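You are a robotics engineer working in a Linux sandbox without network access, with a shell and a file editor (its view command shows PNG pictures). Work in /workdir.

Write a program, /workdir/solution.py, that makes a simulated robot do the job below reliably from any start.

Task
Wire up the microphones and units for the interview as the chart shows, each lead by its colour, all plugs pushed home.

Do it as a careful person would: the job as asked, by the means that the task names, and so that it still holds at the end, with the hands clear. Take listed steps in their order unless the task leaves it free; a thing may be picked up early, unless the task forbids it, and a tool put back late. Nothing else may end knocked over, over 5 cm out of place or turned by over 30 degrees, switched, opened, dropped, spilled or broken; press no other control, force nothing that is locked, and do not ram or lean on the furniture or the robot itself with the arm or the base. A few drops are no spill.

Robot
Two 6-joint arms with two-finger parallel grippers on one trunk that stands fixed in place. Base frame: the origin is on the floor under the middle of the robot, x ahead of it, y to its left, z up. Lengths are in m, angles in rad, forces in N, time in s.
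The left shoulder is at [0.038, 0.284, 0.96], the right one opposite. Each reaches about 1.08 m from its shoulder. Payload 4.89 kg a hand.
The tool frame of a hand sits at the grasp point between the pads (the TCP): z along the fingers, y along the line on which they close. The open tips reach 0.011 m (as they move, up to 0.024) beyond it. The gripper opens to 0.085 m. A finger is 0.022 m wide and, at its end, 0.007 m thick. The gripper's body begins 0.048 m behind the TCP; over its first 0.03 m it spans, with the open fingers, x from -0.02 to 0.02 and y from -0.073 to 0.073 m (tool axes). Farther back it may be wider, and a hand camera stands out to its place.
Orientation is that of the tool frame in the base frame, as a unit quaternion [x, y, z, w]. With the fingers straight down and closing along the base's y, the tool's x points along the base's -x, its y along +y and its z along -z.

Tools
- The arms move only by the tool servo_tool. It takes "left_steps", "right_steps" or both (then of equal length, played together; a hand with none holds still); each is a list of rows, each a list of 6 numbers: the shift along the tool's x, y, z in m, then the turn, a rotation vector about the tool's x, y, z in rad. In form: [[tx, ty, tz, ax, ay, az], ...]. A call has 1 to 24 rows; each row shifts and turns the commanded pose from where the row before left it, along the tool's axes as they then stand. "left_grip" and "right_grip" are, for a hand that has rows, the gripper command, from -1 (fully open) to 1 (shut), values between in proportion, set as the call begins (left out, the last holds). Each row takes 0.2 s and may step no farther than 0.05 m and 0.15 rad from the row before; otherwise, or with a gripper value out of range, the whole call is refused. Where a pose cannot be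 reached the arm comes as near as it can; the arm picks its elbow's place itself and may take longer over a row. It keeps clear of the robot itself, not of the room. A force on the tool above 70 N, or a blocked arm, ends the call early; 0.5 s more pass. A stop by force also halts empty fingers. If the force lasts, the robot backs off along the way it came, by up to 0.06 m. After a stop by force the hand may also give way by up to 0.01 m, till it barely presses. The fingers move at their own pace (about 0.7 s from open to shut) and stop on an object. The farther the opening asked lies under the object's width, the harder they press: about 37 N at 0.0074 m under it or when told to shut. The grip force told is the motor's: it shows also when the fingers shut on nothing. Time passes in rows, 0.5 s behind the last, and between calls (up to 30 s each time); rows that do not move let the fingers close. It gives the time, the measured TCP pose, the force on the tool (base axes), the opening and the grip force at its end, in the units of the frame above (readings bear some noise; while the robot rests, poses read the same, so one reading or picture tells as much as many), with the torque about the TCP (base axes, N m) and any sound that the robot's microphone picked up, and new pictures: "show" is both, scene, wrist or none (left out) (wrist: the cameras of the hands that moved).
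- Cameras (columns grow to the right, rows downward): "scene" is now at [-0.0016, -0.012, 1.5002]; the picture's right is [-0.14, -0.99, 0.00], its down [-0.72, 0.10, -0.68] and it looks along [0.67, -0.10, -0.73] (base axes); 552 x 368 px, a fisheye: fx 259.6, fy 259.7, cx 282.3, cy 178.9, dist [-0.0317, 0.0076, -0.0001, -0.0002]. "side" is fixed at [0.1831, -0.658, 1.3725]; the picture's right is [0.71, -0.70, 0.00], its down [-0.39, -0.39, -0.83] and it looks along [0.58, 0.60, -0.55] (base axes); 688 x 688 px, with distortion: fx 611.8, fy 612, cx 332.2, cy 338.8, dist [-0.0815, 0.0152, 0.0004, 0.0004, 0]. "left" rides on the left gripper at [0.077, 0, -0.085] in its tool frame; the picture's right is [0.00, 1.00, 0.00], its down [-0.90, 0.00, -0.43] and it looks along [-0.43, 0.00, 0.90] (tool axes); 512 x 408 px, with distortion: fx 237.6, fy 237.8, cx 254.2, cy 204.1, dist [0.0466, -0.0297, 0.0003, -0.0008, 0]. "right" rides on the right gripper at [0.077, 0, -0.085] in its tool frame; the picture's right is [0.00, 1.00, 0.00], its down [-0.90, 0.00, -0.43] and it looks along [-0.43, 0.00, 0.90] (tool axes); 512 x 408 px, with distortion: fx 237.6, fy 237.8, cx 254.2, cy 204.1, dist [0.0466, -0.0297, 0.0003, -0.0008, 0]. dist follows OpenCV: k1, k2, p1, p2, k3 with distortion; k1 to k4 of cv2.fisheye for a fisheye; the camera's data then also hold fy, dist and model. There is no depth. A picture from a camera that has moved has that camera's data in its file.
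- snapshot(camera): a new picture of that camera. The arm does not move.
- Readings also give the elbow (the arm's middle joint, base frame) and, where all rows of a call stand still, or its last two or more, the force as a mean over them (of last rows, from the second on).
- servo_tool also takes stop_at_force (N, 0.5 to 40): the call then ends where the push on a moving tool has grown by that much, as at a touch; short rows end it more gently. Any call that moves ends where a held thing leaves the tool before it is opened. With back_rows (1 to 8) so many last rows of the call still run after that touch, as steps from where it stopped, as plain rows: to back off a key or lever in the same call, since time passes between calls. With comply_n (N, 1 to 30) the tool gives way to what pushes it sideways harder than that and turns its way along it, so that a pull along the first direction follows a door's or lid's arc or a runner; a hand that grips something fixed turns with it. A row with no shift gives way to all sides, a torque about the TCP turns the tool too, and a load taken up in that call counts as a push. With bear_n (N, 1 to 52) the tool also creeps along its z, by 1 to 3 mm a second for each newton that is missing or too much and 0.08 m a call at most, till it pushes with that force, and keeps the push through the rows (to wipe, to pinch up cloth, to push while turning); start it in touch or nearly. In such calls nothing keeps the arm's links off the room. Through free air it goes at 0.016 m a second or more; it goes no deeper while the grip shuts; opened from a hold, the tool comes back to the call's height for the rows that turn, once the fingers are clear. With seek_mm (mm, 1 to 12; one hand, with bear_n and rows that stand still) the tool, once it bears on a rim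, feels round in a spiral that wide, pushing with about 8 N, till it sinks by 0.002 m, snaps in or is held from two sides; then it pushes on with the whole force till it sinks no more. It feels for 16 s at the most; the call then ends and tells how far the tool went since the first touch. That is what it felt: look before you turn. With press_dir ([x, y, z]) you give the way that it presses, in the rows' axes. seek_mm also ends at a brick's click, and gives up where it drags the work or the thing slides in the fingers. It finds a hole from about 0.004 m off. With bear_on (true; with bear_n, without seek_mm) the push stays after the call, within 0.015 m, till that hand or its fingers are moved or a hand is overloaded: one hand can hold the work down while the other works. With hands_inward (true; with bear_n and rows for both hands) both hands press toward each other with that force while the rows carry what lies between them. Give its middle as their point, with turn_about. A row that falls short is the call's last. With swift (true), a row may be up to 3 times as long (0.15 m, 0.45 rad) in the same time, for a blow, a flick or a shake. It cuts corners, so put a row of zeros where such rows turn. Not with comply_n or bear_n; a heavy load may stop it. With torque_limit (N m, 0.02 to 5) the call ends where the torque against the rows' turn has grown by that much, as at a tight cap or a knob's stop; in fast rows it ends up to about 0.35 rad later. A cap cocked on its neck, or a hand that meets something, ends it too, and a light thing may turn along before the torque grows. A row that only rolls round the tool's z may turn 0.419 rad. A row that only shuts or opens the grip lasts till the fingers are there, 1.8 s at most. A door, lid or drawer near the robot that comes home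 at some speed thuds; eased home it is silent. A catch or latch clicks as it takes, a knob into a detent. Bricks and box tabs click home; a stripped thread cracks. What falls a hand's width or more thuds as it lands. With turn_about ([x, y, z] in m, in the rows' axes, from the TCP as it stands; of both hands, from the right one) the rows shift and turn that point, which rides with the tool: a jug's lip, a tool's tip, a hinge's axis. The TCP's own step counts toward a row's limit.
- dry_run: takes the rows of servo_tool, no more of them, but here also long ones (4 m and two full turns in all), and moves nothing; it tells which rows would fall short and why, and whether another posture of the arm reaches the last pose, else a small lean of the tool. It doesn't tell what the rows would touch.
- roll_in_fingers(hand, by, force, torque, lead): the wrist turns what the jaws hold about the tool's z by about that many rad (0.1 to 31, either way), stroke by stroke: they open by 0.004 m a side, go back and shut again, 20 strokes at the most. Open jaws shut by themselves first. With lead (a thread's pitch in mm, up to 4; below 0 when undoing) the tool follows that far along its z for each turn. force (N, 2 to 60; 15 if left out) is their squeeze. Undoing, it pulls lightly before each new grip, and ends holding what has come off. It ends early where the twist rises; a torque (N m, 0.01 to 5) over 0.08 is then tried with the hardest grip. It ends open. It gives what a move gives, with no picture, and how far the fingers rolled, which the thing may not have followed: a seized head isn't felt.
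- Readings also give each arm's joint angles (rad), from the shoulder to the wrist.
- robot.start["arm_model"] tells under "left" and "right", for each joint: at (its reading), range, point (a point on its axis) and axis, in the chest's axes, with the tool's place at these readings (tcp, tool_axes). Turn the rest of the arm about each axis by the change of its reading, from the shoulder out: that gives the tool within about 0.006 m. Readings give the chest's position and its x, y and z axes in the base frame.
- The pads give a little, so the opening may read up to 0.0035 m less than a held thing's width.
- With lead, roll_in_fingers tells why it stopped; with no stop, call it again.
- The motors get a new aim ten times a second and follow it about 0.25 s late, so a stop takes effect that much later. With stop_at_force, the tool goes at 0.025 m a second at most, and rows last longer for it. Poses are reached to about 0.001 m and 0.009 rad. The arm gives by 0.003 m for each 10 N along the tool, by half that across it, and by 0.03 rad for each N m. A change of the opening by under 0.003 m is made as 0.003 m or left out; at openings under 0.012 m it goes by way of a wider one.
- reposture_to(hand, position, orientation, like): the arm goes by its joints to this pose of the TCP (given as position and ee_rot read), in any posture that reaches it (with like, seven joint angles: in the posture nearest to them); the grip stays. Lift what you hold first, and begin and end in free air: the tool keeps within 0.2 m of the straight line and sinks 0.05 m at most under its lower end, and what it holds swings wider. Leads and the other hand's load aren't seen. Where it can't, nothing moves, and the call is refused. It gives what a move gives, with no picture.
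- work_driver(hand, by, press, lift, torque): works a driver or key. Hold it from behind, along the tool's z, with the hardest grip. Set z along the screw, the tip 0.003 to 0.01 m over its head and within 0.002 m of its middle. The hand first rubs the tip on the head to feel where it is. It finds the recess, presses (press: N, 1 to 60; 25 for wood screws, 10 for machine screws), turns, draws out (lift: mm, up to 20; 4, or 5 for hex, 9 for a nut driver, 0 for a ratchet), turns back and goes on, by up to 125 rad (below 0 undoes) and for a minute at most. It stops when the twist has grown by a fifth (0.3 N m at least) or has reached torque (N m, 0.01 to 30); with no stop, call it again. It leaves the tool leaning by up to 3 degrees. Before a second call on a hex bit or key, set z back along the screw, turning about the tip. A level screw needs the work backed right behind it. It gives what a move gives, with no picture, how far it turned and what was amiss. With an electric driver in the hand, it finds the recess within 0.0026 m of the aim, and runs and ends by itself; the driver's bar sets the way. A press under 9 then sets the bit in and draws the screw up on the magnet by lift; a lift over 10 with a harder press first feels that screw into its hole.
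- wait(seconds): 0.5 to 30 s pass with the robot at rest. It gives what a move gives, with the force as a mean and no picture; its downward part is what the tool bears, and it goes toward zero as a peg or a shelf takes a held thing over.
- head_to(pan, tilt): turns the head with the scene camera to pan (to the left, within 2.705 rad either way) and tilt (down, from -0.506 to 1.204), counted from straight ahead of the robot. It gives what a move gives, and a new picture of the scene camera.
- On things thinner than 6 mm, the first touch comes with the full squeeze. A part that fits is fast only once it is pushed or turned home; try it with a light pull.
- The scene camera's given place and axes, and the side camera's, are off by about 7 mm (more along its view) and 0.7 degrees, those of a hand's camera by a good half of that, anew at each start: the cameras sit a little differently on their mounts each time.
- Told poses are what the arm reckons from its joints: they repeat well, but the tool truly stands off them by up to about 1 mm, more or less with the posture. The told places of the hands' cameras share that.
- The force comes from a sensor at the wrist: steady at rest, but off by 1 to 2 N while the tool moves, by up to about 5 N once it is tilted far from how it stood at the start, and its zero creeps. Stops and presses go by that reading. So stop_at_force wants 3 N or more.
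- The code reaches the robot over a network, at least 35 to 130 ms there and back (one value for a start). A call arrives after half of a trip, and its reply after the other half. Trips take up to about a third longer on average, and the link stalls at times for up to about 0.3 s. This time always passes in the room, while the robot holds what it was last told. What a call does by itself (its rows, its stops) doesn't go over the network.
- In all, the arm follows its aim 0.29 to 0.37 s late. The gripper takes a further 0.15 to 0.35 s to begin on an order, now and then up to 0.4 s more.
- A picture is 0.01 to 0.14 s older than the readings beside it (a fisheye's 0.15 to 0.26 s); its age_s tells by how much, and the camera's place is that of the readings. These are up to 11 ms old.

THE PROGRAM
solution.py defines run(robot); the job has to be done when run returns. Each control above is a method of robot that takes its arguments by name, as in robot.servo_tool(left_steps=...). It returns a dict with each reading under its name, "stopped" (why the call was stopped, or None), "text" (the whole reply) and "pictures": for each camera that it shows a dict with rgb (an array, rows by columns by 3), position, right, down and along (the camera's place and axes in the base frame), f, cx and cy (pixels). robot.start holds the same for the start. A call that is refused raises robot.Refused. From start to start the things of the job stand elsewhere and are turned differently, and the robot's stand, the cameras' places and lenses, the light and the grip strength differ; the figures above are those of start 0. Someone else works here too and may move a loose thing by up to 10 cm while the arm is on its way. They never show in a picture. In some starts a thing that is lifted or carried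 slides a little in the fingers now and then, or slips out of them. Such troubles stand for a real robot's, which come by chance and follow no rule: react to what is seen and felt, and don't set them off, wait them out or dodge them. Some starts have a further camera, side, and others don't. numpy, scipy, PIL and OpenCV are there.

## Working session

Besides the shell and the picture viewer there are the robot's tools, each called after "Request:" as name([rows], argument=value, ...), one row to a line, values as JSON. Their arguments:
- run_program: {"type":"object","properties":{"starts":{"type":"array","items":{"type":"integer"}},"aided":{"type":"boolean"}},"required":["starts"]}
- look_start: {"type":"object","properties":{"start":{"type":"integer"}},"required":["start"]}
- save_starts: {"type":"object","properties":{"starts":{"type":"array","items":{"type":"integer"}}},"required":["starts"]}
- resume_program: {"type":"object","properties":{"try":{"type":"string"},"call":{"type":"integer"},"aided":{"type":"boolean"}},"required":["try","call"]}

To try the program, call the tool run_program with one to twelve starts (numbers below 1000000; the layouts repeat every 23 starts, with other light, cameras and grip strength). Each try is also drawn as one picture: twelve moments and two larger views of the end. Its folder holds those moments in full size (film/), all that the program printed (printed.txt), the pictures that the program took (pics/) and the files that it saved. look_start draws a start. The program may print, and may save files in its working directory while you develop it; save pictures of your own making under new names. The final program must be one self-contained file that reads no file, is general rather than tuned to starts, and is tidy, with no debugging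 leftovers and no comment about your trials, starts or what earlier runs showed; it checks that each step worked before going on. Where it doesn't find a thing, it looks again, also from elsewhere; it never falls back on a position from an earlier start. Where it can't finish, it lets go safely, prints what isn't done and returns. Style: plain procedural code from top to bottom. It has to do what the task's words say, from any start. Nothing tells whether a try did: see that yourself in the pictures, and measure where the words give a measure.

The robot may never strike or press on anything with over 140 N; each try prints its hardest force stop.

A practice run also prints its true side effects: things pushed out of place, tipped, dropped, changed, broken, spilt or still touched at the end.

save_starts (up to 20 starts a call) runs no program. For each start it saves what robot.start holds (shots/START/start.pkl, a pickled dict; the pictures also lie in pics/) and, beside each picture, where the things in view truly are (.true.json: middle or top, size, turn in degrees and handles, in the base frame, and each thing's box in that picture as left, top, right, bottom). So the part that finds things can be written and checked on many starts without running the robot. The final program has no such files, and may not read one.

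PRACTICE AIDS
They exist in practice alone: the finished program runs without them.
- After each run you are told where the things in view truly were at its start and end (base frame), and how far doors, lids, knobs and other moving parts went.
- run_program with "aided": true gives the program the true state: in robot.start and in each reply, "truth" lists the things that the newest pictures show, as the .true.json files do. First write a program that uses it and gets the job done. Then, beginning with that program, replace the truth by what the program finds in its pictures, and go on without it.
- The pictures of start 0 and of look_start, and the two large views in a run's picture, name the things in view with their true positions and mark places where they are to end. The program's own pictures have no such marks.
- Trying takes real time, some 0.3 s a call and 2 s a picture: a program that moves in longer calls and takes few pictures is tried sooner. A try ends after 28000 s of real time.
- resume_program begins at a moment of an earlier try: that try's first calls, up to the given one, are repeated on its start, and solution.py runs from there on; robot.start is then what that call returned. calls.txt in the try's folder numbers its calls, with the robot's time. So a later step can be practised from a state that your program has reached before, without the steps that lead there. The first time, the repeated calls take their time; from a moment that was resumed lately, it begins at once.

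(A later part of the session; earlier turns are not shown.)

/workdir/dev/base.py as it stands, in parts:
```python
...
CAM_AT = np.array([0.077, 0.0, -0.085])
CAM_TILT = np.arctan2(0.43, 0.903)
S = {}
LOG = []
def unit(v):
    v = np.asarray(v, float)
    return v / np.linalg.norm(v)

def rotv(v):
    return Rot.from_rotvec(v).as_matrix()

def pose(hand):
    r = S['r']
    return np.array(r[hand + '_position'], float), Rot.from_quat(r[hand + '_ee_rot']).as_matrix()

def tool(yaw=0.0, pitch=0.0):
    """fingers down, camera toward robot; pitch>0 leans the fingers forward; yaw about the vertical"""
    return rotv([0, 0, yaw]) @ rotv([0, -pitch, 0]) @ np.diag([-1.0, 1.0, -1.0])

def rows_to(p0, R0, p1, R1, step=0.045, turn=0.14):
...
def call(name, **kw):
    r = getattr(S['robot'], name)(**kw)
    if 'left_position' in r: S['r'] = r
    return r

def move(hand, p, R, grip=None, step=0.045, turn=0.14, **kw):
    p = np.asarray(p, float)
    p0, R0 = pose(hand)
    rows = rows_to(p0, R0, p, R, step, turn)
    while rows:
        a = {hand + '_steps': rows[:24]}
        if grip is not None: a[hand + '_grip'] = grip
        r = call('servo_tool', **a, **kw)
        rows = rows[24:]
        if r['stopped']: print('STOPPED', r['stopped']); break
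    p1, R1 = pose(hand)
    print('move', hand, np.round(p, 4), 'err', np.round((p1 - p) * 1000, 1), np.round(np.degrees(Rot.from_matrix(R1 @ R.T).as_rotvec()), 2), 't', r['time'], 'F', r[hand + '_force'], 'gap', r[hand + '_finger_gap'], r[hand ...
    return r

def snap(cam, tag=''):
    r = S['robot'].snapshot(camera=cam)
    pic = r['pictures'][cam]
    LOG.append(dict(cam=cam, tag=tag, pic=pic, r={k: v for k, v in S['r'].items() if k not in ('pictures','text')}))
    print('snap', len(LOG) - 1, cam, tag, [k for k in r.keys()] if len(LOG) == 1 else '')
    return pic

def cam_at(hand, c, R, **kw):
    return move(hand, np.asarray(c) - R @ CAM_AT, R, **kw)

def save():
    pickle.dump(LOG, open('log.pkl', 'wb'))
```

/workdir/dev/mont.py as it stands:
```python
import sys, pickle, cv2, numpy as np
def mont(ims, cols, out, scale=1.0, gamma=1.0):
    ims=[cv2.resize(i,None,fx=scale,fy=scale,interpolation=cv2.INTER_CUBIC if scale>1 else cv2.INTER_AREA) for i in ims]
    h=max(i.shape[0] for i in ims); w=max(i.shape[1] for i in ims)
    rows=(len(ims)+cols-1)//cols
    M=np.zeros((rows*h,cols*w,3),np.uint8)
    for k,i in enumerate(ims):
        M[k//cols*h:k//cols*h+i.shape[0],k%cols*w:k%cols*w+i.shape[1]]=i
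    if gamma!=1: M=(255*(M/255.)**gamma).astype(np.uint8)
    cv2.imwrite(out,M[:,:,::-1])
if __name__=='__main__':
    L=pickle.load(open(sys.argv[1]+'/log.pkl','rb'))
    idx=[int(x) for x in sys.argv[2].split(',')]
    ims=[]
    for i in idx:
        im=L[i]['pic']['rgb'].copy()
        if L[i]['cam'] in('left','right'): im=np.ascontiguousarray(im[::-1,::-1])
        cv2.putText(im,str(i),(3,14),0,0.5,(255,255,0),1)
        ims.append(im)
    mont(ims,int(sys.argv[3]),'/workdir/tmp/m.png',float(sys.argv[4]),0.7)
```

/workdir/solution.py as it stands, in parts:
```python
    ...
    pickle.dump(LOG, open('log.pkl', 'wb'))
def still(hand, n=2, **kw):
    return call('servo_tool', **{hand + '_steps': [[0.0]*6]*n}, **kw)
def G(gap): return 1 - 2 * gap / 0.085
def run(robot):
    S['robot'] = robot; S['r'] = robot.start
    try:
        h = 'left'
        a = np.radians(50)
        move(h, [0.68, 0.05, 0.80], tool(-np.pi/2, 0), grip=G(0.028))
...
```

View /workdir/tmp/m.png

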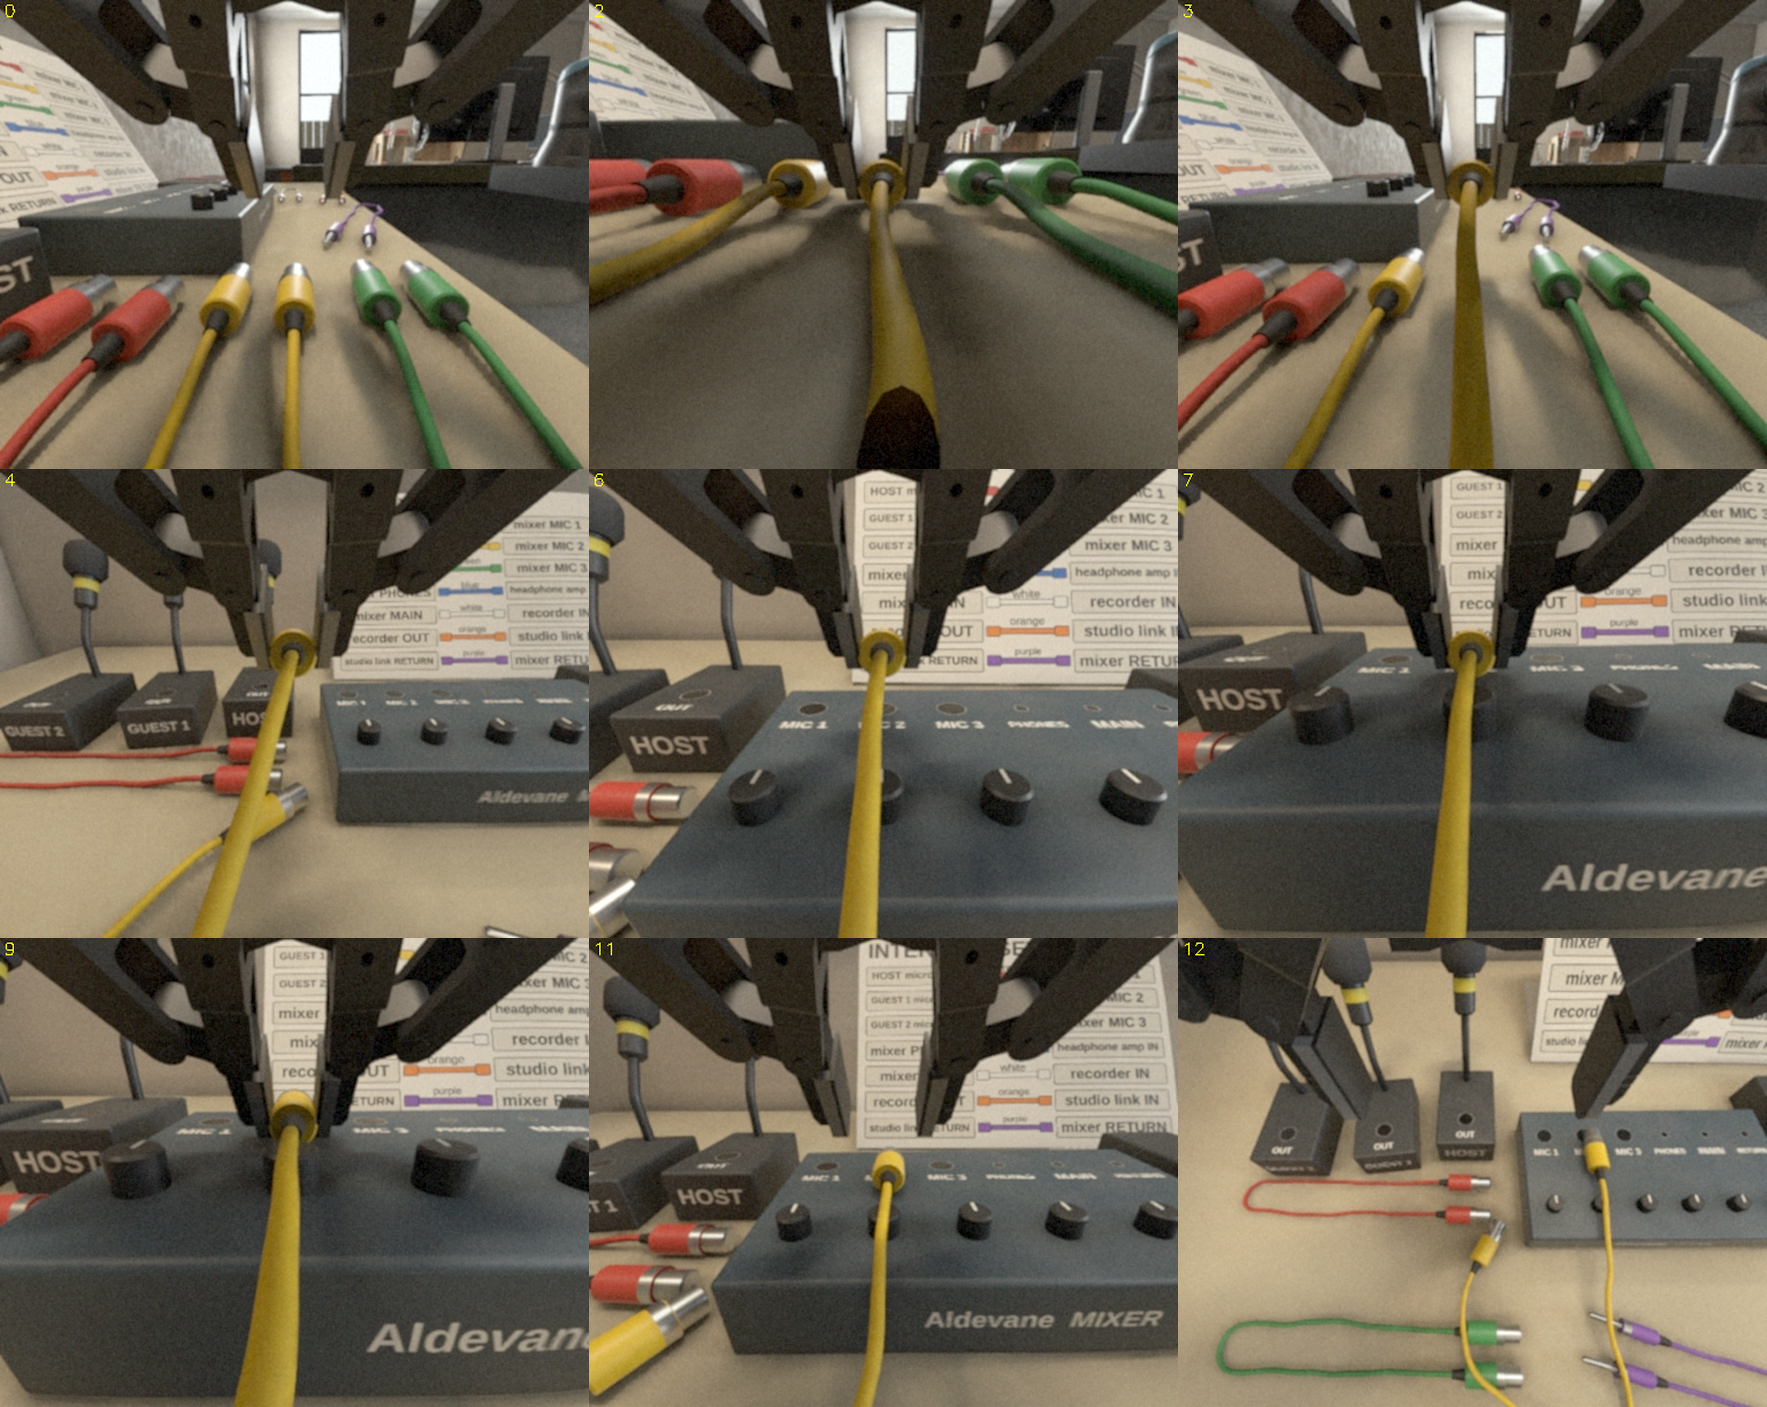

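```bash
cd /workdir
python3 - <<'EOF'
s=open('/workdir/dev/base.py').read()
s=s.replace("""    p0, R0 = pose(hand)
    rows = rows_to""","""    p0, R0 = S.get(hand) or pose(hand)
    S[hand] = (p, R)
    rows = rows_to""")
s=s.replace("if r['stopped']: print('STOPPED', r['stopped']); break","if r['stopped']: print('STOPPED', r['stopped'][:110]); S[hand] = (pose(hand)[0], R); break")
s=s.replace("'gap', r[hand + '_finger_gap'], r[hand+'_joint angles'])","r[hand+'_torque'], 'gap', r[hand + '_finger_gap'], extra(r))")
s+='''
def still(hand, n=2, **kw):
    return call('servo_tool', **{hand + '_steps': [[0.0]*6]*n}, **kw)
def G(gap): return 1 - 2 * gap / 0.085
def extra(r):
    return [l for l in r['text'].split('\\n') if not l.startswith(('time', 'left_', 'right_', 'chest', 'head'))]
'''
open('/workdir/dev/base.py','w').write(s)
EOF
cat > dev/e3.py <<'EOF'
def plug_in(h, sh, d, sock, L, rad, off=(0,0)):
        a = np.radians(50)
        d = unit(d)
        R = tool(np.arctan2(-d[1], -d[0]), -a)
        p = sh - d * (0.024 + 0.0113); p[2] = 0.740 + 0.0253
        move(h, p + [0, 0, 0.15], R, grip=G(2*rad+0.010))
        move(h, p + [0, 0, 0.05], R); still(h); snap(h, 'above')
        move(h, p, R, step=0.02); still(h); snap(h, 'at')
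        r = still(h, 1, **{h+'_grip': 1.0}); snap(h, 'shut')
        tip_t = R.T @ (sh + d * L - p); ax_t = R.T @ d
        move(h, p + [0, 0, 0.05], R, step=0.02)
        move(h, p + [0, 0, 0.12], R, step=0.02); snap(h, 'lifted')
        R2 = tool(0, np.pi/2 - a)
        print(R2 @ ax_t)
        sock = sock + [off[0], off[1], 0]
        move(h, (sock + sh)/2 + [0, 0, 0.07] - R2 @ tip_t, R2, step=0.02, turn=0.12); snap('side')
        move(h, sock + [0, 0, 0.03] - R2 @ tip_t, R2, step=0.02); still(h); snap(h, 'over')
        move(h, sock + [0, 0, 0.004] - R2 @ tip_t, R2, step=0.02); still(h); snap(h, 'near'); snap('side')
        for dz in np.arange(0, L + 0.009, 0.002):
            r = move(h, sock + [0, 0, -dz] - R2 @ tip_t, R2, step=0.002)
            if r[h+'_force'][2] > 45 or r['stopped']: break
        snap(h, 'in')
        p, _ = pose(h)
        move(h, p, R2)
        r = still(h, 2, **{h+'_grip': G(2*rad+0.010)}); snap(h, 'open')
        move(h, p - 0.06 * R2[:, 2], R2, step=0.02); snap(h, 'back')
        cam_at(h, [0.70, sock[1]/2+sh[1]/2, 1.05], tool(0, 0), grip=-1); snap(h, 'overview'); snap('side')

def run(robot):
    S['robot'] = robot; S['r'] = robot.start
    try:
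        plug_in('left', np.array([0.7515, 0.1298, 0.750]), [0,-1,0], np.array([0.8703, 0.0275, 0.784]), 0.015, 0.010)
        move('left', [0.65, 0.3, 1.05], tool())
        plug_in('right', np.array([0.7515, -0.2553, 0.747]), [-0.035,1,0], np.array([0.8712, -0.104, 0.785]), 0.028, 0.007)
    finally:
        save()
EOF
cat dev/base.py dev/e3.py > solution.py
```

```text
(no output)
```

Request:
run_program(starts=[0])

```text
start 0: the program ran to its end; ended at 95 s after 92 calls; force stops 0; side effects: none; picture: runs/006_start0/film.png
truly, at the start (base frame, m): red patch lead middle [0.812, 0.305, 0.744]; red microphone plug middle [0.789, 0.163, 0.75], turned 179.0 degrees; red microphone plug middle [0.827, 0.162, 0.75], turned -1.0 degrees; yellow patch lead middle [0.735, 0.288, 0.744]; yellow microphone plug middle [0.718, 0.146, 0.75], turned 0.0 degrees; yellow microphone plug middle [0.752, 0.146, 0.75], turned -180.0 degrees; green patch lead middle [0.663, 0.281, 0.744]; green microphone plug middle [0.644, 0.139, 0.75], turned -1.0 degrees; green microphone plug middle [0.675, 0.138, 0.75], turned 179.0 degrees; blue patch lead middle [0.799, -0.383, 0.743]; blue jack plug middle [0.788, -0.246, 0.747], turned -3.0 degrees; blue jack plug middle [0.823, -0.248, 0.747], turned 176.0 degrees; white patch lead middle [0.739, -0.401, 0.743]; white jack plug middle [0.717, -0.265, 0.747], turned -179.0 degrees; white jack plug middle [0.752, -0.263, 0.747], turned 2.0 degrees; orange patch lead middle [0.635, -0.374, 0.743]
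truly, at the end (base frame, m): red patch lead middle [0.812, 0.305, 0.744]; red microphone plug middle [0.79, 0.163, 0.75], turned 179.0 degrees; red microphone plug middle [0.827, 0.162, 0.75], turned -1.0 degrees; yellow patch lead middle [0.836, 0.188, 0.799]; yellow microphone plug middle [0.719, 0.151, 0.75], turned 152.0 degrees; yellow microphone plug middle [0.871, 0.028, 0.8], turned 177.0 degrees; green patch lead middle [0.663, 0.281, 0.744]; green microphone plug middle [0.644, 0.139, 0.75], turned -1.0 degrees; green microphone plug middle [0.675, 0.138, 0.75], turned 179.0 degrees; blue patch lead middle [0.799, -0.383, 0.743]; blue jack plug middle [0.788, -0.246, 0.747], turned -3.0 degrees; blue jack plug middle [0.823, -0.248, 0.747], turned 176.0 degrees; white patch lead middle [0.879, -0.213, 0.82]; white jack plug middle [0.72, -0.244, 0.748], turned 77.0 degrees; white jack plug middle [0.872, -0.104, 0.792], turned 0.0 degrees; orange patch lead middle [0.635, -0.374, 0.743]
-0.24 -0.18] t 79.8 F [-0.5, -1.3, 4.8] [0.21, 0.13, 0.14] gap 0.0141 ["right joints allow a turn about the tool's z of: [2.793, -3.142]"]
move right [ 0.8529 -0.104   0.8263] err [ 0.6 -0.4  3.6] [ 0.19 -0.35 -0.18] t 80.9 F [-1.2, -1.3, 7.3] [0.16, 0.07, 0.11] gap 0.0141 ["right joints allow a turn about the tool's z of: [2.793, -3.142]"]
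move right [ 0.8529 -0.104   0.8243] err [ 0.7 -0.3  4.9] [ 0.12 -0.5  -0.32] t 82.0 F [-1.4, -1.1, 9.0] [0.12, 0.04, 0.08] gap 0.0141 ["right joints allow a turn about the tool's z of: [2.793, -3.142]"]
move right [ 0.8529 -0.104   0.8223] err [ 0.8 -0.3  6.6] [ 0.19 -0.71 -0.18] t 83.0 F [-1.8, -1.3, 10.8] [0.1, 0.01, 0.07] gap 0.0141 ["right joints allow a turn about the tool's z of: [2.793, -3.142]"]
move right [ 0.8529 -0.104   0.8203] err [ 0.9 -0.1  8. ] [ 0.12 -0.96 -0.32] t 84.1 F [-3.8, -1.5, 13.8] [0.02, -0.13, 0.02] gap 0.0141 ["right joints allow a turn about the tool's z of: [2.793, -3.142]"]
move right [ 0.8529 -0.104   0.8183] err [ 0.8 -0.1  8. ] [ 0.12 -0.86 -0.32] t 85.2 F [-3.3, -2.0, 12.5] [0.13, -0.11, 0.09] gap 0.0141 ["right joints allow a turn about the tool's z of: [2.793, -3.142]"]
move right [ 0.8529 -0.104   0.8163] err [ 0.6 -0.   7.7] [ 0.12 -0.86 -0.32] t 86.3 F [-3.1, -2.7, 12.3] [0.18, -0.04, 0.15] gap 0.0141 ["right joints allow a turn about the tool's z of: [2.793, -3.142]"]
move right [ 0.8529 -0.104   0.8143] err [0.8 0.1 6.8] [ 0.12 -0.86 -0.32] t 87.4 F [-3.3, -2.5, 12.4] [0.15, -0.03, 0.13] gap 0.0141 ["right joints allow a turn about the tool's z of: [2.793, -3.142]"]
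move right [ 0.8529 -0.104   0.8123] err [ 0.7 -0.1  7.3] [ 0.12 -0.86 -0.32] t 88.5 F [-2.2, -1.9, 11.7] [0.09, -0.07, 0.1] gap 0.0141 ["right joints allow a turn about the tool's z of: [2.793, -3.142]", 'heard: snap']
snap 21 right in 
move right [ 0.8536 -0.1041  0.8196] err [0.3 0.  0.2] [ 0.08 -0.24 -0.22] t 89.5 F [-3.3, -0.9, 0.3] [0.13, 0.07, 0.08] gap 0.0141 ["right joints allow a turn about the tool's z of: [2.793, -3.142]"]
snap 22 right open 
move right [ 0.815  -0.1041  0.8656] err [ 1.6 -0.3  0.3] [ 0.19 -0.35 -0.18] t 92.9 F [1.1, -0.8, -0.6] [0.11, 0.03, 0.06] gap 0.0244 ["right joints allow a turn about the tool's z of: [2.793, -3.142]"]
snap 23 right back 
move right [ 0.777  -0.1796  0.965 ] err [ 1.8 -0.8  0.1] [ 0.34 -0.23  0.  ] t 94.8 F [-0.3, -0.6, -0.2] [0.08, -0.03, 0.01] gap 0.0847 ["right joints allow a turn about the tool's z of: [2.793, -3.142]"]
snap 24 right overview 
snap 25 side
```

```bash
cd /workdir && sed -i "s/l.startswith(('time', 'left_', 'right_', 'chest', 'head'))/l.startswith(('time', 'left', 'right', 'chest', 'head p'))/" dev/base.py; grep -E '^(move|STOPPED)' runs/006_start0/printed.txt | sed -E 's/"(left|right) joints[^"]*"//' | cut -c6-165 | sed -n '7,20p;32,44p'; python3 dev/mont.py runs/006_start0 0,2,3,5,6,8,14,16,19,21,11,24 4 0.92
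```

```text
left [0.855  0.0275 0.8643] err [ 0.4  0.5 -0.6] [-0.12  0.01  0.32] t 18.9 F [-0.9, 1.4, -1.5] [-0.08, -0.12, 0.04] gap 0.0196 []
left [0.855  0.0275 0.8383] err [ 0.1 -0.4 -0.7] [-0.08  0.01  0.22] t 21.2 F [-0.7, -0.4, -0.7] [0.04, -0.11, 0.1] gap 0.0196 []
left [0.855  0.0275 0.8343] err [ 0.3  0.1 -0.3] [-0.08  0.01  0.22] t 23.9 F [-1.0, -0.3, -0.5] [0.03, -0.12, 0.09] gap 0.0196 []
left [0.855  0.0275 0.8323] err [0.2 0.2 0. ] [-0.08  0.01  0.22] t 25.0 F [-1.1, 0.0, 1.1] [0.07, -0.06, 0.11] gap 0.0196 []
left [0.855  0.0275 0.8303] err [-0.3  0.4  0.2] [-0.08  0.01  0.22] t 26.1 F [-0.6, -0.3, 0.5] [0.09, -0.01, 0.12] gap 0.0196 []
left [0.855  0.0275 0.8283] err [0.  0.4 1.4] [0.03 0.01 0.25] t 27.2 F [-2.5, 1.2, 3.3] [0.08, 0.06, 0.08] gap 0.0196 []
left [0.855  0.0275 0.8263] err [0.  0.3 1.2] [0.14 0.12 0.29] t 28.3 F [-2.5, 2.8, 2.5] [0.16, -0.03, 0.12] gap 0.0196 []
left [0.855  0.0275 0.8243] err [0.2 0.3 1.7] [0.14 0.01 0.29] t 29.4 F [-2.7, 2.8, 3.1] [0.13, 0.06, 0.12] gap 0.0196 []
left [0.855  0.0275 0.8223] err [0.1 0.5 3. ] [0.03 0.01 0.25] t 30.5 F [-3.7, 2.0, 4.9] [0.07, 0.01, 0.07] gap 0.0196 []
left [0.855  0.0275 0.8203] err [-0.1  0.5  4.3] [ 0.03 -0.13  0.25] t 31.6 F [-3.9, 1.6, 6.9] [0.1, 0.0, 0.09] gap 0.0196 []
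left [0.855  0.0275 0.8183] err [-0.1  0.4  5.3] [ 0.03 -0.24  0.25] t 32.7 F [-4.4, 1.6, 9.0] [0.12, -0.06, 0.09] gap 0.0196 []
left [0.855  0.0275 0.8163] err [0.  0.5 6.2] [ 0.03 -0.35  0.25] t 33.8 F [-4.7, 1.5, 10.5] [0.15, -0.04, 0.12] gap 0.0196 []
left [0.855  0.0275 0.8143] err [0.1 0.4 6.6] [ 0.03 -0.35  0.25] t 34.9 F [-4.2, 1.8, 10.1] [0.09, -0.07, 0.09] gap 0.0196 []
left [0.855  0.0275 0.8123] err [-0.1  0.4  6.9] [ 0.03 -0.35  0.25] t 35.9 F [-4.9, 1.6, 11.0] [0.17, -0.09, 0.13] gap 0.0196 [, 'heard: snap']
right [ 0.8529 -0.104   0.8523] err [ 0.5 -0.3  0.5] [ 0.19 -0.24 -0.18] t 66.2 F [1.2, -0.5, -0.5] [0.08, 0.07, 0.06] gap 0.0141 []
right [ 0.8529 -0.104   0.8483] err [ 0.4 -0.4  0.8] [ 0.19 -0.24 -0.18] t 68.8 F [1.2, -1.0, -0.3] [0.13, 0.1, 0.09] gap 0.0141 []
right [ 0.8529 -0.104   0.8463] err [ 0.5 -0.5  0.9] [ 0.19 -0.24 -0.18] t 69.9 F [1.4, -1.2, -0.3] [0.17, 0.1, 0.12] gap 0.0141 []
right [ 0.8529 -0.104   0.8443] err [ 0.3 -0.4  0.7] [ 0.19 -0.24 -0.18] t 71.0 F [1.5, -1.2, 0.0] [0.16, 0.15, 0.11] gap 0.0141 []
right [ 0.8529 -0.104   0.8423] err [ 0.6 -0.5  0.7] [ 0.19 -0.24 -0.18] t 72.1 F [1.2, -1.2, 0.0] [0.16, 0.13, 0.12] gap 0.0141 []
right [ 0.8529 -0.104   0.8403] err [ 0.4 -0.3  0.4] [ 0.19 -0.24 -0.18] t 73.2 F [1.2, -0.7, -0.4] [0.12, 0.09, 0.07] gap 0.0141 []
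right [ 0.8529 -0.104   0.8383] err [ 0.5 -0.5  1. ] [ 0.19 -0.24 -0.18] t 74.3 F [1.6, -0.6, 0.1] [0.13, 0.11, 0.07] gap 0.0141 []
right [ 0.8529 -0.104   0.8363] err [ 0.3 -0.4  1.6] [ 0.19 -0.39 -0.18] t 75.4 F [1.4, -0.8, 2.1] [0.14, 0.04, 0.09] gap 0.0141 []
right [ 0.8529 -0.104   0.8343] err [ 0.2 -0.3  1.6] [ 0.19 -0.39 -0.18] t 76.5 F [1.8, -1.0, 3.2] [0.14, 0.08, 0.09] gap 0.0141 []
right [ 0.8529 -0.104   0.8323] err [ 0.3 -0.4  2. ] [ 0.19 -0.39 -0.18] t 77.6 F [1.6, -0.8, 2.6] [0.15, 0.04, 0.09] gap 0.0141 []
right [ 0.8529 -0.104   0.8303] err [ 0.3 -0.4  1. ] [ 0.19 -0.39 -0.18] t 78.7 F [1.7, -1.1, 3.5] [0.16, 0.07, 0.11] gap 0.0141 []
right [ 0.8529 -0.104   0.8283] err [ 0.5 -0.3  2.6] [ 0.19 -0.24 -0.18] t 79.8 F [-0.5, -1.3, 4.8] [0.21, 0.13, 0.14] gap 0.0141 []
right [ 0.8529 -0.104   0.8263] err [ 0.6 -0.4  3.6] [ 0.19 -0.35 -0.18] t 80.9 F [-1.2, -1.3, 7.3] [0.16, 0.07, 0.11] gap 0.0141 []
```

View /workdir/tmp/m.png

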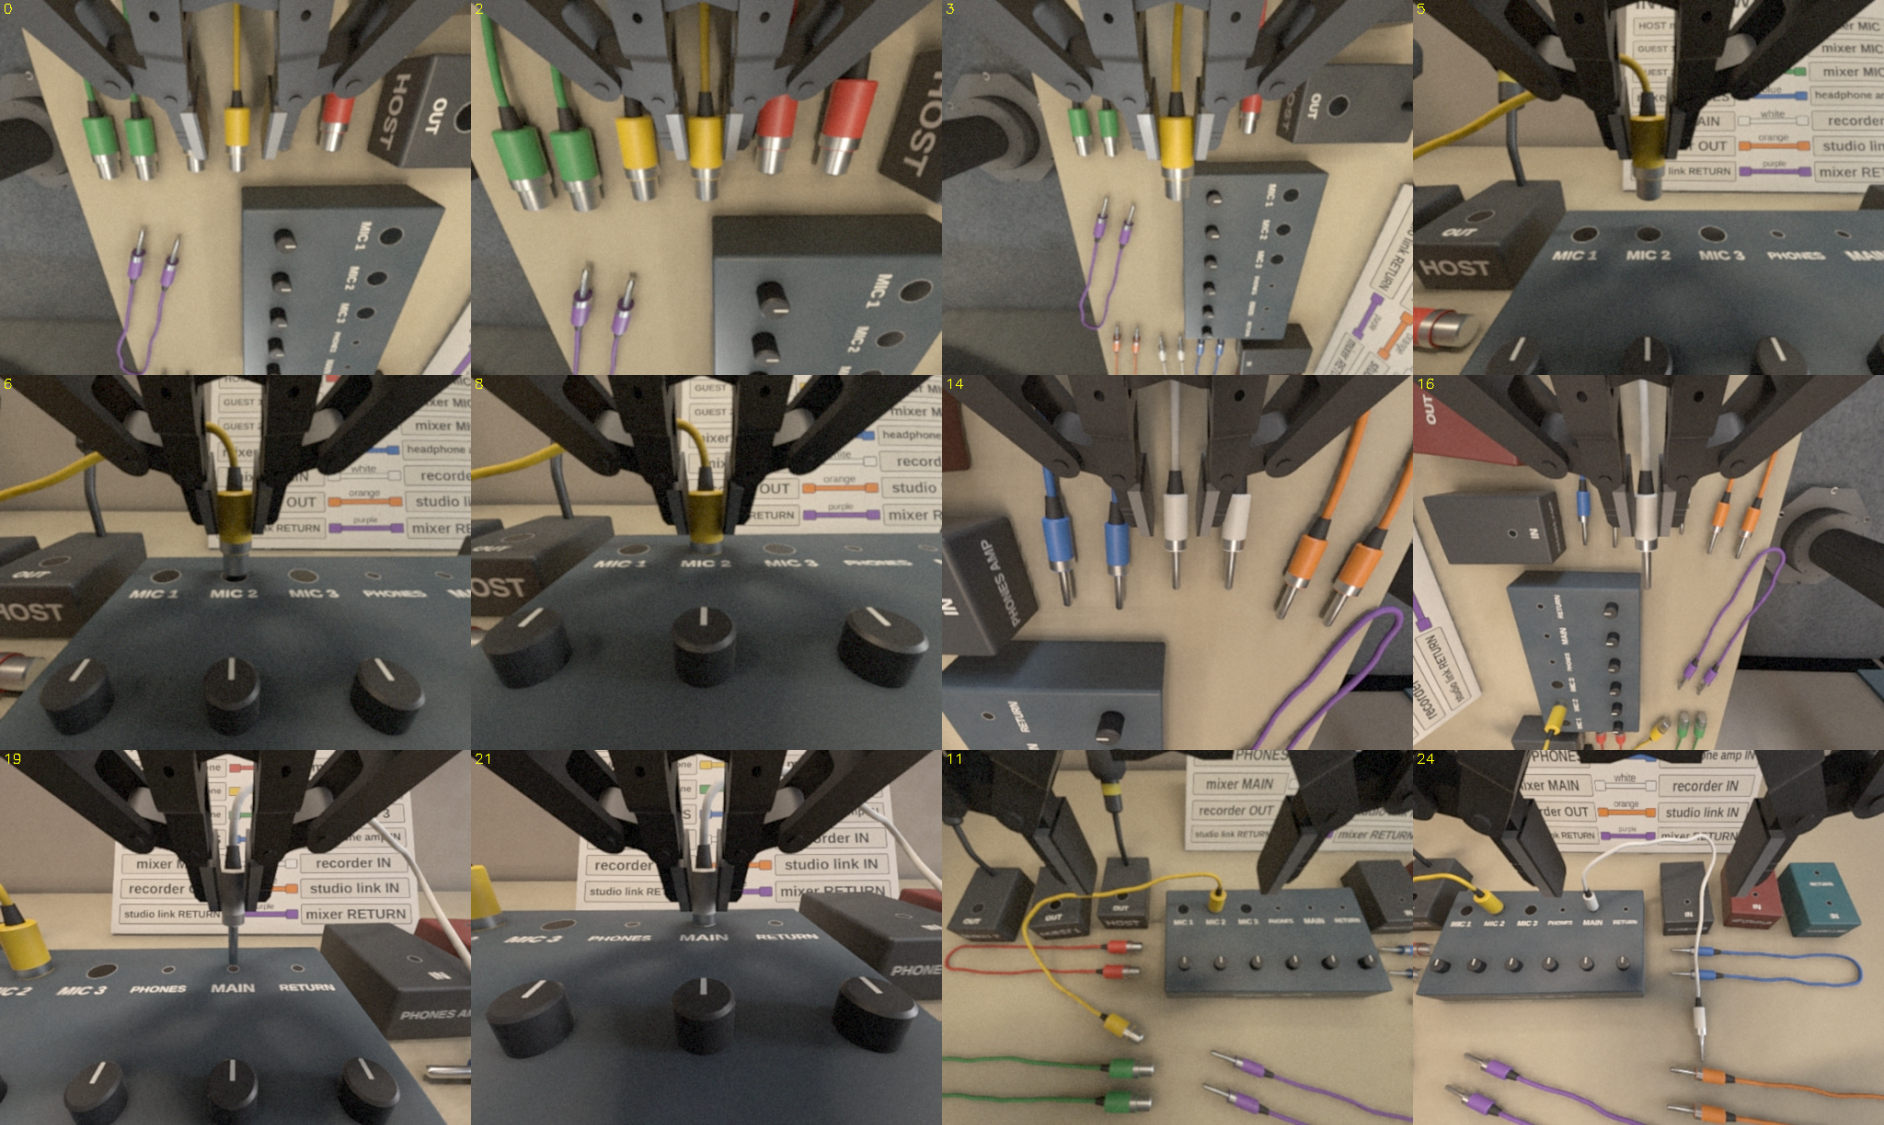

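```bash
cd /workdir
cat > dev/e4.py <<'EOF'
def trial(h, sh, d, sock, L, rad):
        a = np.radians(50)
        d = unit(d)
        R = tool(np.arctan2(-d[1], -d[0]), -a)
        p = sh - d * (0.024 + 0.0113); p[2] = 0.740 + 0.0253
        move(h, p + [0, 0, 0.15], R, grip=G(2*rad+0.010))
        move(h, p + [0, 0, 0.02], R)
        move(h, p, R, step=0.02)
        r = still(h, 1, **{h+'_grip': 1.0}); snap(h, 'shut')
        tip_t = R.T @ (sh + d * L - p)
        move(h, p + [0, 0, 0.12], R, step=0.02)
        R2 = tool(0, np.pi/2 - a)
        move(h, (sock + sh)/2 + [0, 0, 0.07] - R2 @ tip_t, R2, step=0.02, turn=0.12)
        move(h, sock + [0, 0, 0.03] - R2 @ tip_t, R2, step=0.03)
        for ox, oy, tilt in [(0,0,0),(1.5,0,0),(0,-1.5,0),(3,0,0),(0,3,0),(-4,0,0),(0,0,5),(0,0,-10),(0,0,15)]:
            R3 = rotv([0, np.radians(tilt), 0]) @ R2
            ax = rotv([0, np.radians(tilt), 0]) @ [0, 0, -1.0]
            s = sock + [ox/1000, oy/1000, 0]
            move(h, s - ax*0.004 - R3 @ tip_t, R3, step=0.01)
            r = move(h, s + ax*0.011 - R3 @ tip_t, R3, step=0.002)
            p1, R1 = pose(h)
            print('RESULT', h, ox, oy, tilt, 'tip', np.round(1000*(p1 + R1 @ tip_t - sock), 1), r[h+'_force'], extra(r))
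            move(h, s - ax*0.008 - R3 @ tip_t, R3, step=0.005)
        snap(h, 'after')
        s = sock + [0.003, 0.002, 0]
        move(h, s + [0, 0, 0.003] - R2 @ tip_t, R2, step=0.01)
        t0 = S['r']['time']
        r = still(h, 3, bear_n=30, seek_mm=6, press_dir=[float(x) for x in R2.T @ [0, 0, -1.0]])
        p1, R1 = pose(h); S[h] = (p1, R2)
        print('RESULT seek', r['time'] - t0, np.round(1000*(p1 + R1 @ tip_t - sock), 1), r[h+'_force'], r['stopped'], extra(r))
        r = still(h, 3); p1, R1 = pose(h)
        print('RESULT rest', np.round(1000*(p1 + R1 @ tip_t - sock), 1), r[h+'_force'], r['stopped'], extra(r), list(r.keys()))
        snap(h, 'in')
        r = still(h, 2, **{h+'_grip': G(2*rad+0.010)})
        move(h, p1 - 0.06 * R2[:, 2], R2, step=0.02); snap(h, 'back')

def run(robot):
    S['robot'] = robot; S['r'] = robot.start
    try:
        trial('left', np.array([0.7515, 0.1298, 0.750]), [0,-1,0], np.array([0.8703, 0.0275, 0.784]), 0.015, 0.010)
        move('left', [0.65, 0.3, 1.05], tool())
        trial('right', np.array([0.7515, -0.2553, 0.747]), [-0.035,1,0], np.array([0.8712, -0.104, 0.785]), 0.028, 0.007)
    finally:
        save()
EOF
cat dev/base.py dev/e4.py > solution.py
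```

```text
(no output)
```

Request:
run_program(starts=[0])

```text
start 0: the program ran to its end; ended at 145 s after 87 calls; force stops 0; side effects: none; picture: runs/007_start0/film.png
truly, at the start (base frame, m): red patch lead middle [0.812, 0.305, 0.744]; red microphone plug middle [0.789, 0.163, 0.75], turned 179.0 degrees; red microphone plug middle [0.827, 0.162, 0.75], turned -1.0 degrees; yellow patch lead middle [0.735, 0.288, 0.744]; yellow microphone plug middle [0.718, 0.146, 0.75], turned 0.0 degrees; yellow microphone plug middle [0.752, 0.146, 0.75], turned -180.0 degrees; green patch lead middle [0.663, 0.281, 0.744]; green microphone plug middle [0.644, 0.139, 0.75], turned -1.0 degrees; green microphone plug middle [0.675, 0.138, 0.75], turned 179.0 degrees; blue patch lead middle [0.799, -0.383, 0.743]; blue jack plug middle [0.788, -0.246, 0.747], turned -3.0 degrees; blue jack plug middle [0.823, -0.248, 0.747], turned 176.0 degrees; white patch lead middle [0.739, -0.401, 0.743]; white jack plug middle [0.717, -0.265, 0.747], turned -179.0 degrees; white jack plug middle [0.752, -0.263, 0.747], turned 2.0 degrees; orange patch lead middle [0.635, -0.374, 0.743]
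truly, at the end (base frame, m): red patch lead middle [0.812, 0.305, 0.744]; red microphone plug middle [0.789, 0.163, 0.75], turned 178.0 degrees; red microphone plug middle [0.827, 0.162, 0.75], turned -1.0 degrees; yellow patch lead middle [0.879, 0.151, 0.814]; yellow microphone plug middle [0.715, 0.141, 0.75], turned 131.0 degrees; yellow microphone plug middle [0.875, 0.027, 0.81], turned 179.0 degrees; green patch lead middle [0.663, 0.281, 0.744]; green microphone plug middle [0.644, 0.139, 0.75], turned -1.0 degrees; green microphone plug middle [0.675, 0.138, 0.75], turned 179.0 degrees; blue patch lead middle [0.799, -0.383, 0.743]; blue jack plug middle [0.788, -0.246, 0.747], turned -3.0 degrees; blue jack plug middle [0.823, -0.248, 0.747], turned 176.0 degrees; white patch lead middle [0.879, -0.209, 0.819]; white jack plug middle [0.718, -0.245, 0.748], turned 84.0 degrees; white jack plug middle [0.872, -0.104, 0.791], turned 5.0 degrees; orange patch lead middle [0.635, -0.374, 0.743]
14 -0.75 -0.07] t 119.5 F [2.6, -1.4, 12.9] [0.07, -0.06, 0.04] gap 0.0141 []
RESULT right 0 0 5 tip [ 0.8 -0.5 -0.1] [2.6, -1.4, 12.9] []
move right [ 0.8592 -0.104   0.8576] err [ 0.2 -0.6  2.9] [ 0.14  0.09 -0.07] t 121.0 F [1.2, -0.4, -0.6] [0.08, 0.08, 0.0] gap 0.0141 []
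move right [ 0.8415 -0.104   0.8481] err [ 0.8 -0.3  2.1] [ 0.21 -0.31  0.1 ] t 122.3 F [2.2, -1.5, -0.8] [0.19, 0.09, 0.16] gap 0.0141 []
move right [ 0.8441 -0.104   0.8333] err [-0.5 -0.4 11.3] [ 0.31 -1.08  0.15] t 124.6 F [-1.0, -1.4, 14.4] [0.08, -0.09, 0.08] gap 0.0141 []
RESULT right 0 0 -10 tip [ 2.5 -0.   1. ] [-1.0, -1.4, 14.4] []
move right [ 0.8408 -0.104   0.852 ] err [ 0.5 -0.3  3.5] [ 0.21 -0.16  0.1 ] t 126.1 F [1.9, -0.9, -1.0] [0.14, 0.04, 0.08] gap 0.0141 []
move right [ 0.8709 -0.104   0.8547] err [ 0.3 -0.7  2.9] [ 0.05 -0.07 -0.22] t 127.6 F [0.7, -0.7, -0.8] [0.08, 0.03, 0.02] gap 0.0141 []
move right [ 0.8671 -0.104   0.8403] err [ 1.6 -0.3  9.4] [-0.06 -0.77 -0.25] t 129.9 F [2.3, -1.8, 9.5] [0.08, -0.06, 0.06] gap 0.0141 []
RESULT right 0 0 15 tip [-0.3 -0.4 -1.2] [2.3, -1.8, 9.5] []
move right [ 0.872  -0.104   0.8586] err [ 0.8 -0.9  3.4] [ 0.05 -0.18 -0.22] t 131.4 F [0.6, -1.1, -0.6] [0.15, 0.03, 0.05] gap 0.0141 []
snap 5 right after 
move right [ 0.8559 -0.102   0.8513] err [ 1.1 -0.9  2.7] [ 0.19 -0.24 -0.18] t 132.6 F [1.5, -1.0, -0.4] [0.15, 0.12, 0.1] gap 0.0141 []
RESULT seek 7.700000000000017 [  6.1  -0.1 -30.3] [-1.3, -2.6, 1.8] stopped in row 3 (right hand): it sank and bears again, or is held from two sides; the commanded pose is now the measured one ['the right tool went since the first touch: [-0.0036, -0.0001, -0.0236]', 'heard: snap', 'stopped in row 3 (right hand): it sank and bears again, or is held from two sides; the commanded pose is now the measured one']
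RESULT rest [  6.1  -0.1 -30.3] [-1.3, -1.2, 0.3] None [] ['stopped', 'text', 'time', 'left_position', 'left_ee_rot', 'left_force', 'left_mean force', 'left_torque', 'left_finger_gap', 'left_grasp_force', 'left_joint angles', 'left_elbow', 'right_position', 'right_ee_rot', 'right_force', 'right_mean force', 'right_torque', 'right_finger_gap', 'right_grasp_force', 'right_joint angles', 'right_elbow', "right joints allow a turn about the tool's z of", 'chest position', 'chest axes', 'head pan, tilt', 'pictures']
snap 6 right in 
move right [ 0.8141 -0.1032  0.8618] err [-3.7  1.1 -4.6] [-0.28 -5.79 -1.57] t 144.5 F [1.4, -1.0, -0.8] [0.14, 0.01, 0.09] gap 0.0235 []
snap 7 right back
```

```bash
cd /workdir; grep -E '^(RESULT|STOPPED)' runs/007_start0/printed.txt | cut -c1-600
```

```text
RESULT left 0 0 0 tip [-0.3  0.4 -8.2] [-0.6, -0.3, 4.8] []
RESULT left 1.5 0 0 tip [ 1.3  0.3 -8.7] [-1.3, 0.4, 3.2] []
RESULT left 0 -1.5 0 tip [ 0.9 -0.2 -7.8] [-1.5, 2.4, 3.8] []
RESULT left 3 0 0 tip [3.9 0.1 0.5] [-3.1, 0.6, 14.9] []
RESULT left 0 3 0 tip [0.6 2.7 0.4] [-2.8, 0.2, 16.3] []
RESULT left -4 0 0 tip [-3.1 -0.2  0.1] [-2.4, 1.5, 15.8] []
RESULT left 0 0 5 tip [ 0.8  0.1 -5.1] [1.9, -0.7, 6.4] []
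RESULT left 0 0 -10 tip [ 1.6 -0.1 -5.1] [-3.9, -0.2, 6.2] []
RESULT left 0 0 15 tip [-0.3  0.  -3.3] [5.2, -1.0, 7.0] []
RESULT seek 6.099999999999994 [ 5.7 -0.3 -5. ] [-4.8, 1.1, 1.4] stopped in row 3 (left hand): it sank and bears again, or is held from two sides; the commanded pose is now the measured one ['the left tool went since the first touch: [0.0006, -0.0024, -0.006]', 'stopped in row 3 (left hand): it sank and bears again, or is held from two sides; the commanded pose is now the measured one']
RESULT rest [ 5.7 -0.3 -5. ] [-3.7, 0.9, 1.3] None [] ['stopped', 'text', 'time', 'left_position', 'left_ee_rot', 'left_force', 'left_mean force', 'left_torque', 'left_finger_gap', 'left_grasp_force', 'left_joint angles', 'left_elbow', 'right_position', 'right_ee_rot', 'right_force', 'right_mean force', 'right_torque', 'right_finger_gap', 'right_grasp_force', 'right_joint angles', 'right_elbow', "left joints allow a turn about the tool's z of", 'chest position', 'chest axes', 'head pan, tilt', 'pictures']
RESULT right 0 0 0 tip [ 0.2 -0.2 -9.4] [1.0, -0.3, 0.7] []
RESULT right 1.5 0 0 tip [ 1.8 -0.4 -9.2] [1.0, -1.4, 0.6] []
RESULT right 0 -1.5 0 tip [ 0.2 -0.9 -8.7] [1.5, 1.8, 0.3] []
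RESULT right 3 0 0 tip [ 4.3 -0.1  0.2] [0.3, -1.9, 13.2] []
RESULT right 0 3 0 tip [1.2 2.7 0.4] [0.1, -2.3, 13.9] []
RESULT right -4 0 0 tip [-2.5 -0.3  0.3] [0.8, -1.5, 14.8] []
RESULT right 0 0 5 tip [ 0.8 -0.5 -0.1] [2.6, -1.4, 12.9] []
RESULT right 0 0 -10 tip [ 2.5 -0.   1. ] [-1.0, -1.4, 14.4] []
RESULT right 0 0 15 tip [-0.3 -0.4 -1.2] [2.3, -1.8, 9.5] []
RESULT seek 7.700000000000017 [  6.1  -0.1 -30.3] [-1.3, -2.6, 1.8] stopped in row 3 (right hand): it sank and bears again, or is held from two sides; the commanded pose is now the measured one ['the right tool went since the first touch: [-0.0036, -0.0001, -0.0236]', 'heard: snap', 'stopped in row 3 (right hand): it sank and bears again, or is held from two sides; the commanded pose is now the measured one']
RESULT rest [  6.1  -0.1 -30.3] [-1.3, -1.2, 0.3] None [] ['stopped', 'text', 'time', 'left_position', 'left_ee_rot', 'left_force', 'left_mean force', 'left_torque', 'left_finger_gap', 'left_grasp_force', 'left_joint angles', 'left_elbow', 'right_position', 'right_ee_rot', 'right_force', 'right_mean force', 'right_torque', 'right_finger_gap', 'right_grasp_force', 'right_joint angles', 'right_elbow', "right joints allow a turn about the tool's z of", 'chest position', 'chest axes', 'head pan, tilt', 'pictures']
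```

```bash
cd /workdir
cat > dev/e5.py <<'EOF'
def both(targets, tag, grip=None):
    rows = {}
    for h, (c, R) in targets.items():
        p = np.asarray(c) - R @ CAM_AT
        p0, R0 = S.get(h) or pose(h)
        rows[h] = rows_to(p0, R0, p, R, 0.049, 0.148); S[h] = (p, R)
    n = max(len(r) for r in rows.values()) + (2 if tag else 0)
    a = {h + '_steps': r + [[0.0]*6]*(n - len(r)) for h, r in rows.items()}
    if grip is not None: a.update({h + '_grip': grip for h in rows})
    r = call('servo_tool', **a, **({'show': 'wrist'} if tag else {}))
    if r['stopped']: print(r['stopped'])
    if tag:
        for h in rows:
            LOG.append(dict(cam=h, tag=tag, pic=r['pictures'][h], r={k: v for k, v in r.items() if k not in ('pictures', 'text')}))

def aim(target, dist, yaw, pitch):
    R = tool(yaw, pitch)
    return np.array(target) - dist * (R @ np.array([-np.sin(CAM_TILT), 0, np.cos(CAM_TILT)])), R

def run(robot):
    S['robot'] = robot; S['r'] = robot.start
    try:
        ym = [t for t in robot.start['truth'] if t['name'] == 'yellow microphone plug'][0]['centre'][1] - 0.184
        both({'left': ([0.68, 0.25, 1.10], tool()), 'right': ([0.68, -0.28, 1.10], tool())}, 'v1')
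        both({'left': ([0.76, ym + 0.29, 0.99], tool()), 'right': ([0.76, ym - 0.29, 0.99], tool())}, 'v2')
        both({'left': ([0.66, ym + 0.22, 0.96], tool()), 'right': ([0.66, ym - 0.22, 0.96], tool())}, 'v3')
        T = [0.84, ym, 0.784]
        for h, o, s in (('left', 'right', 1), ('right', 'left', -1)):
            both({h: aim(T, 0.21, 0, 0.1), o: ([0.62, ym - s*0.40, 1.05], tool())}, 'c0')
            for dist, yaw, pitch in [(0.2, -0.8*s, 0.15), (0.16, -0.3*s, 0.6), (0.2, 0.7*s, 0.3)]:
                both({h: aim(T, dist, yaw, pitch)}, 'c')
            both({h: ([0.62, ym + s*0.25, 1.02], tool())}, None)
    finally:
        save()
EOF
cat dev/base.py dev/e5.py > solution.py
```

```text
(no output)
```

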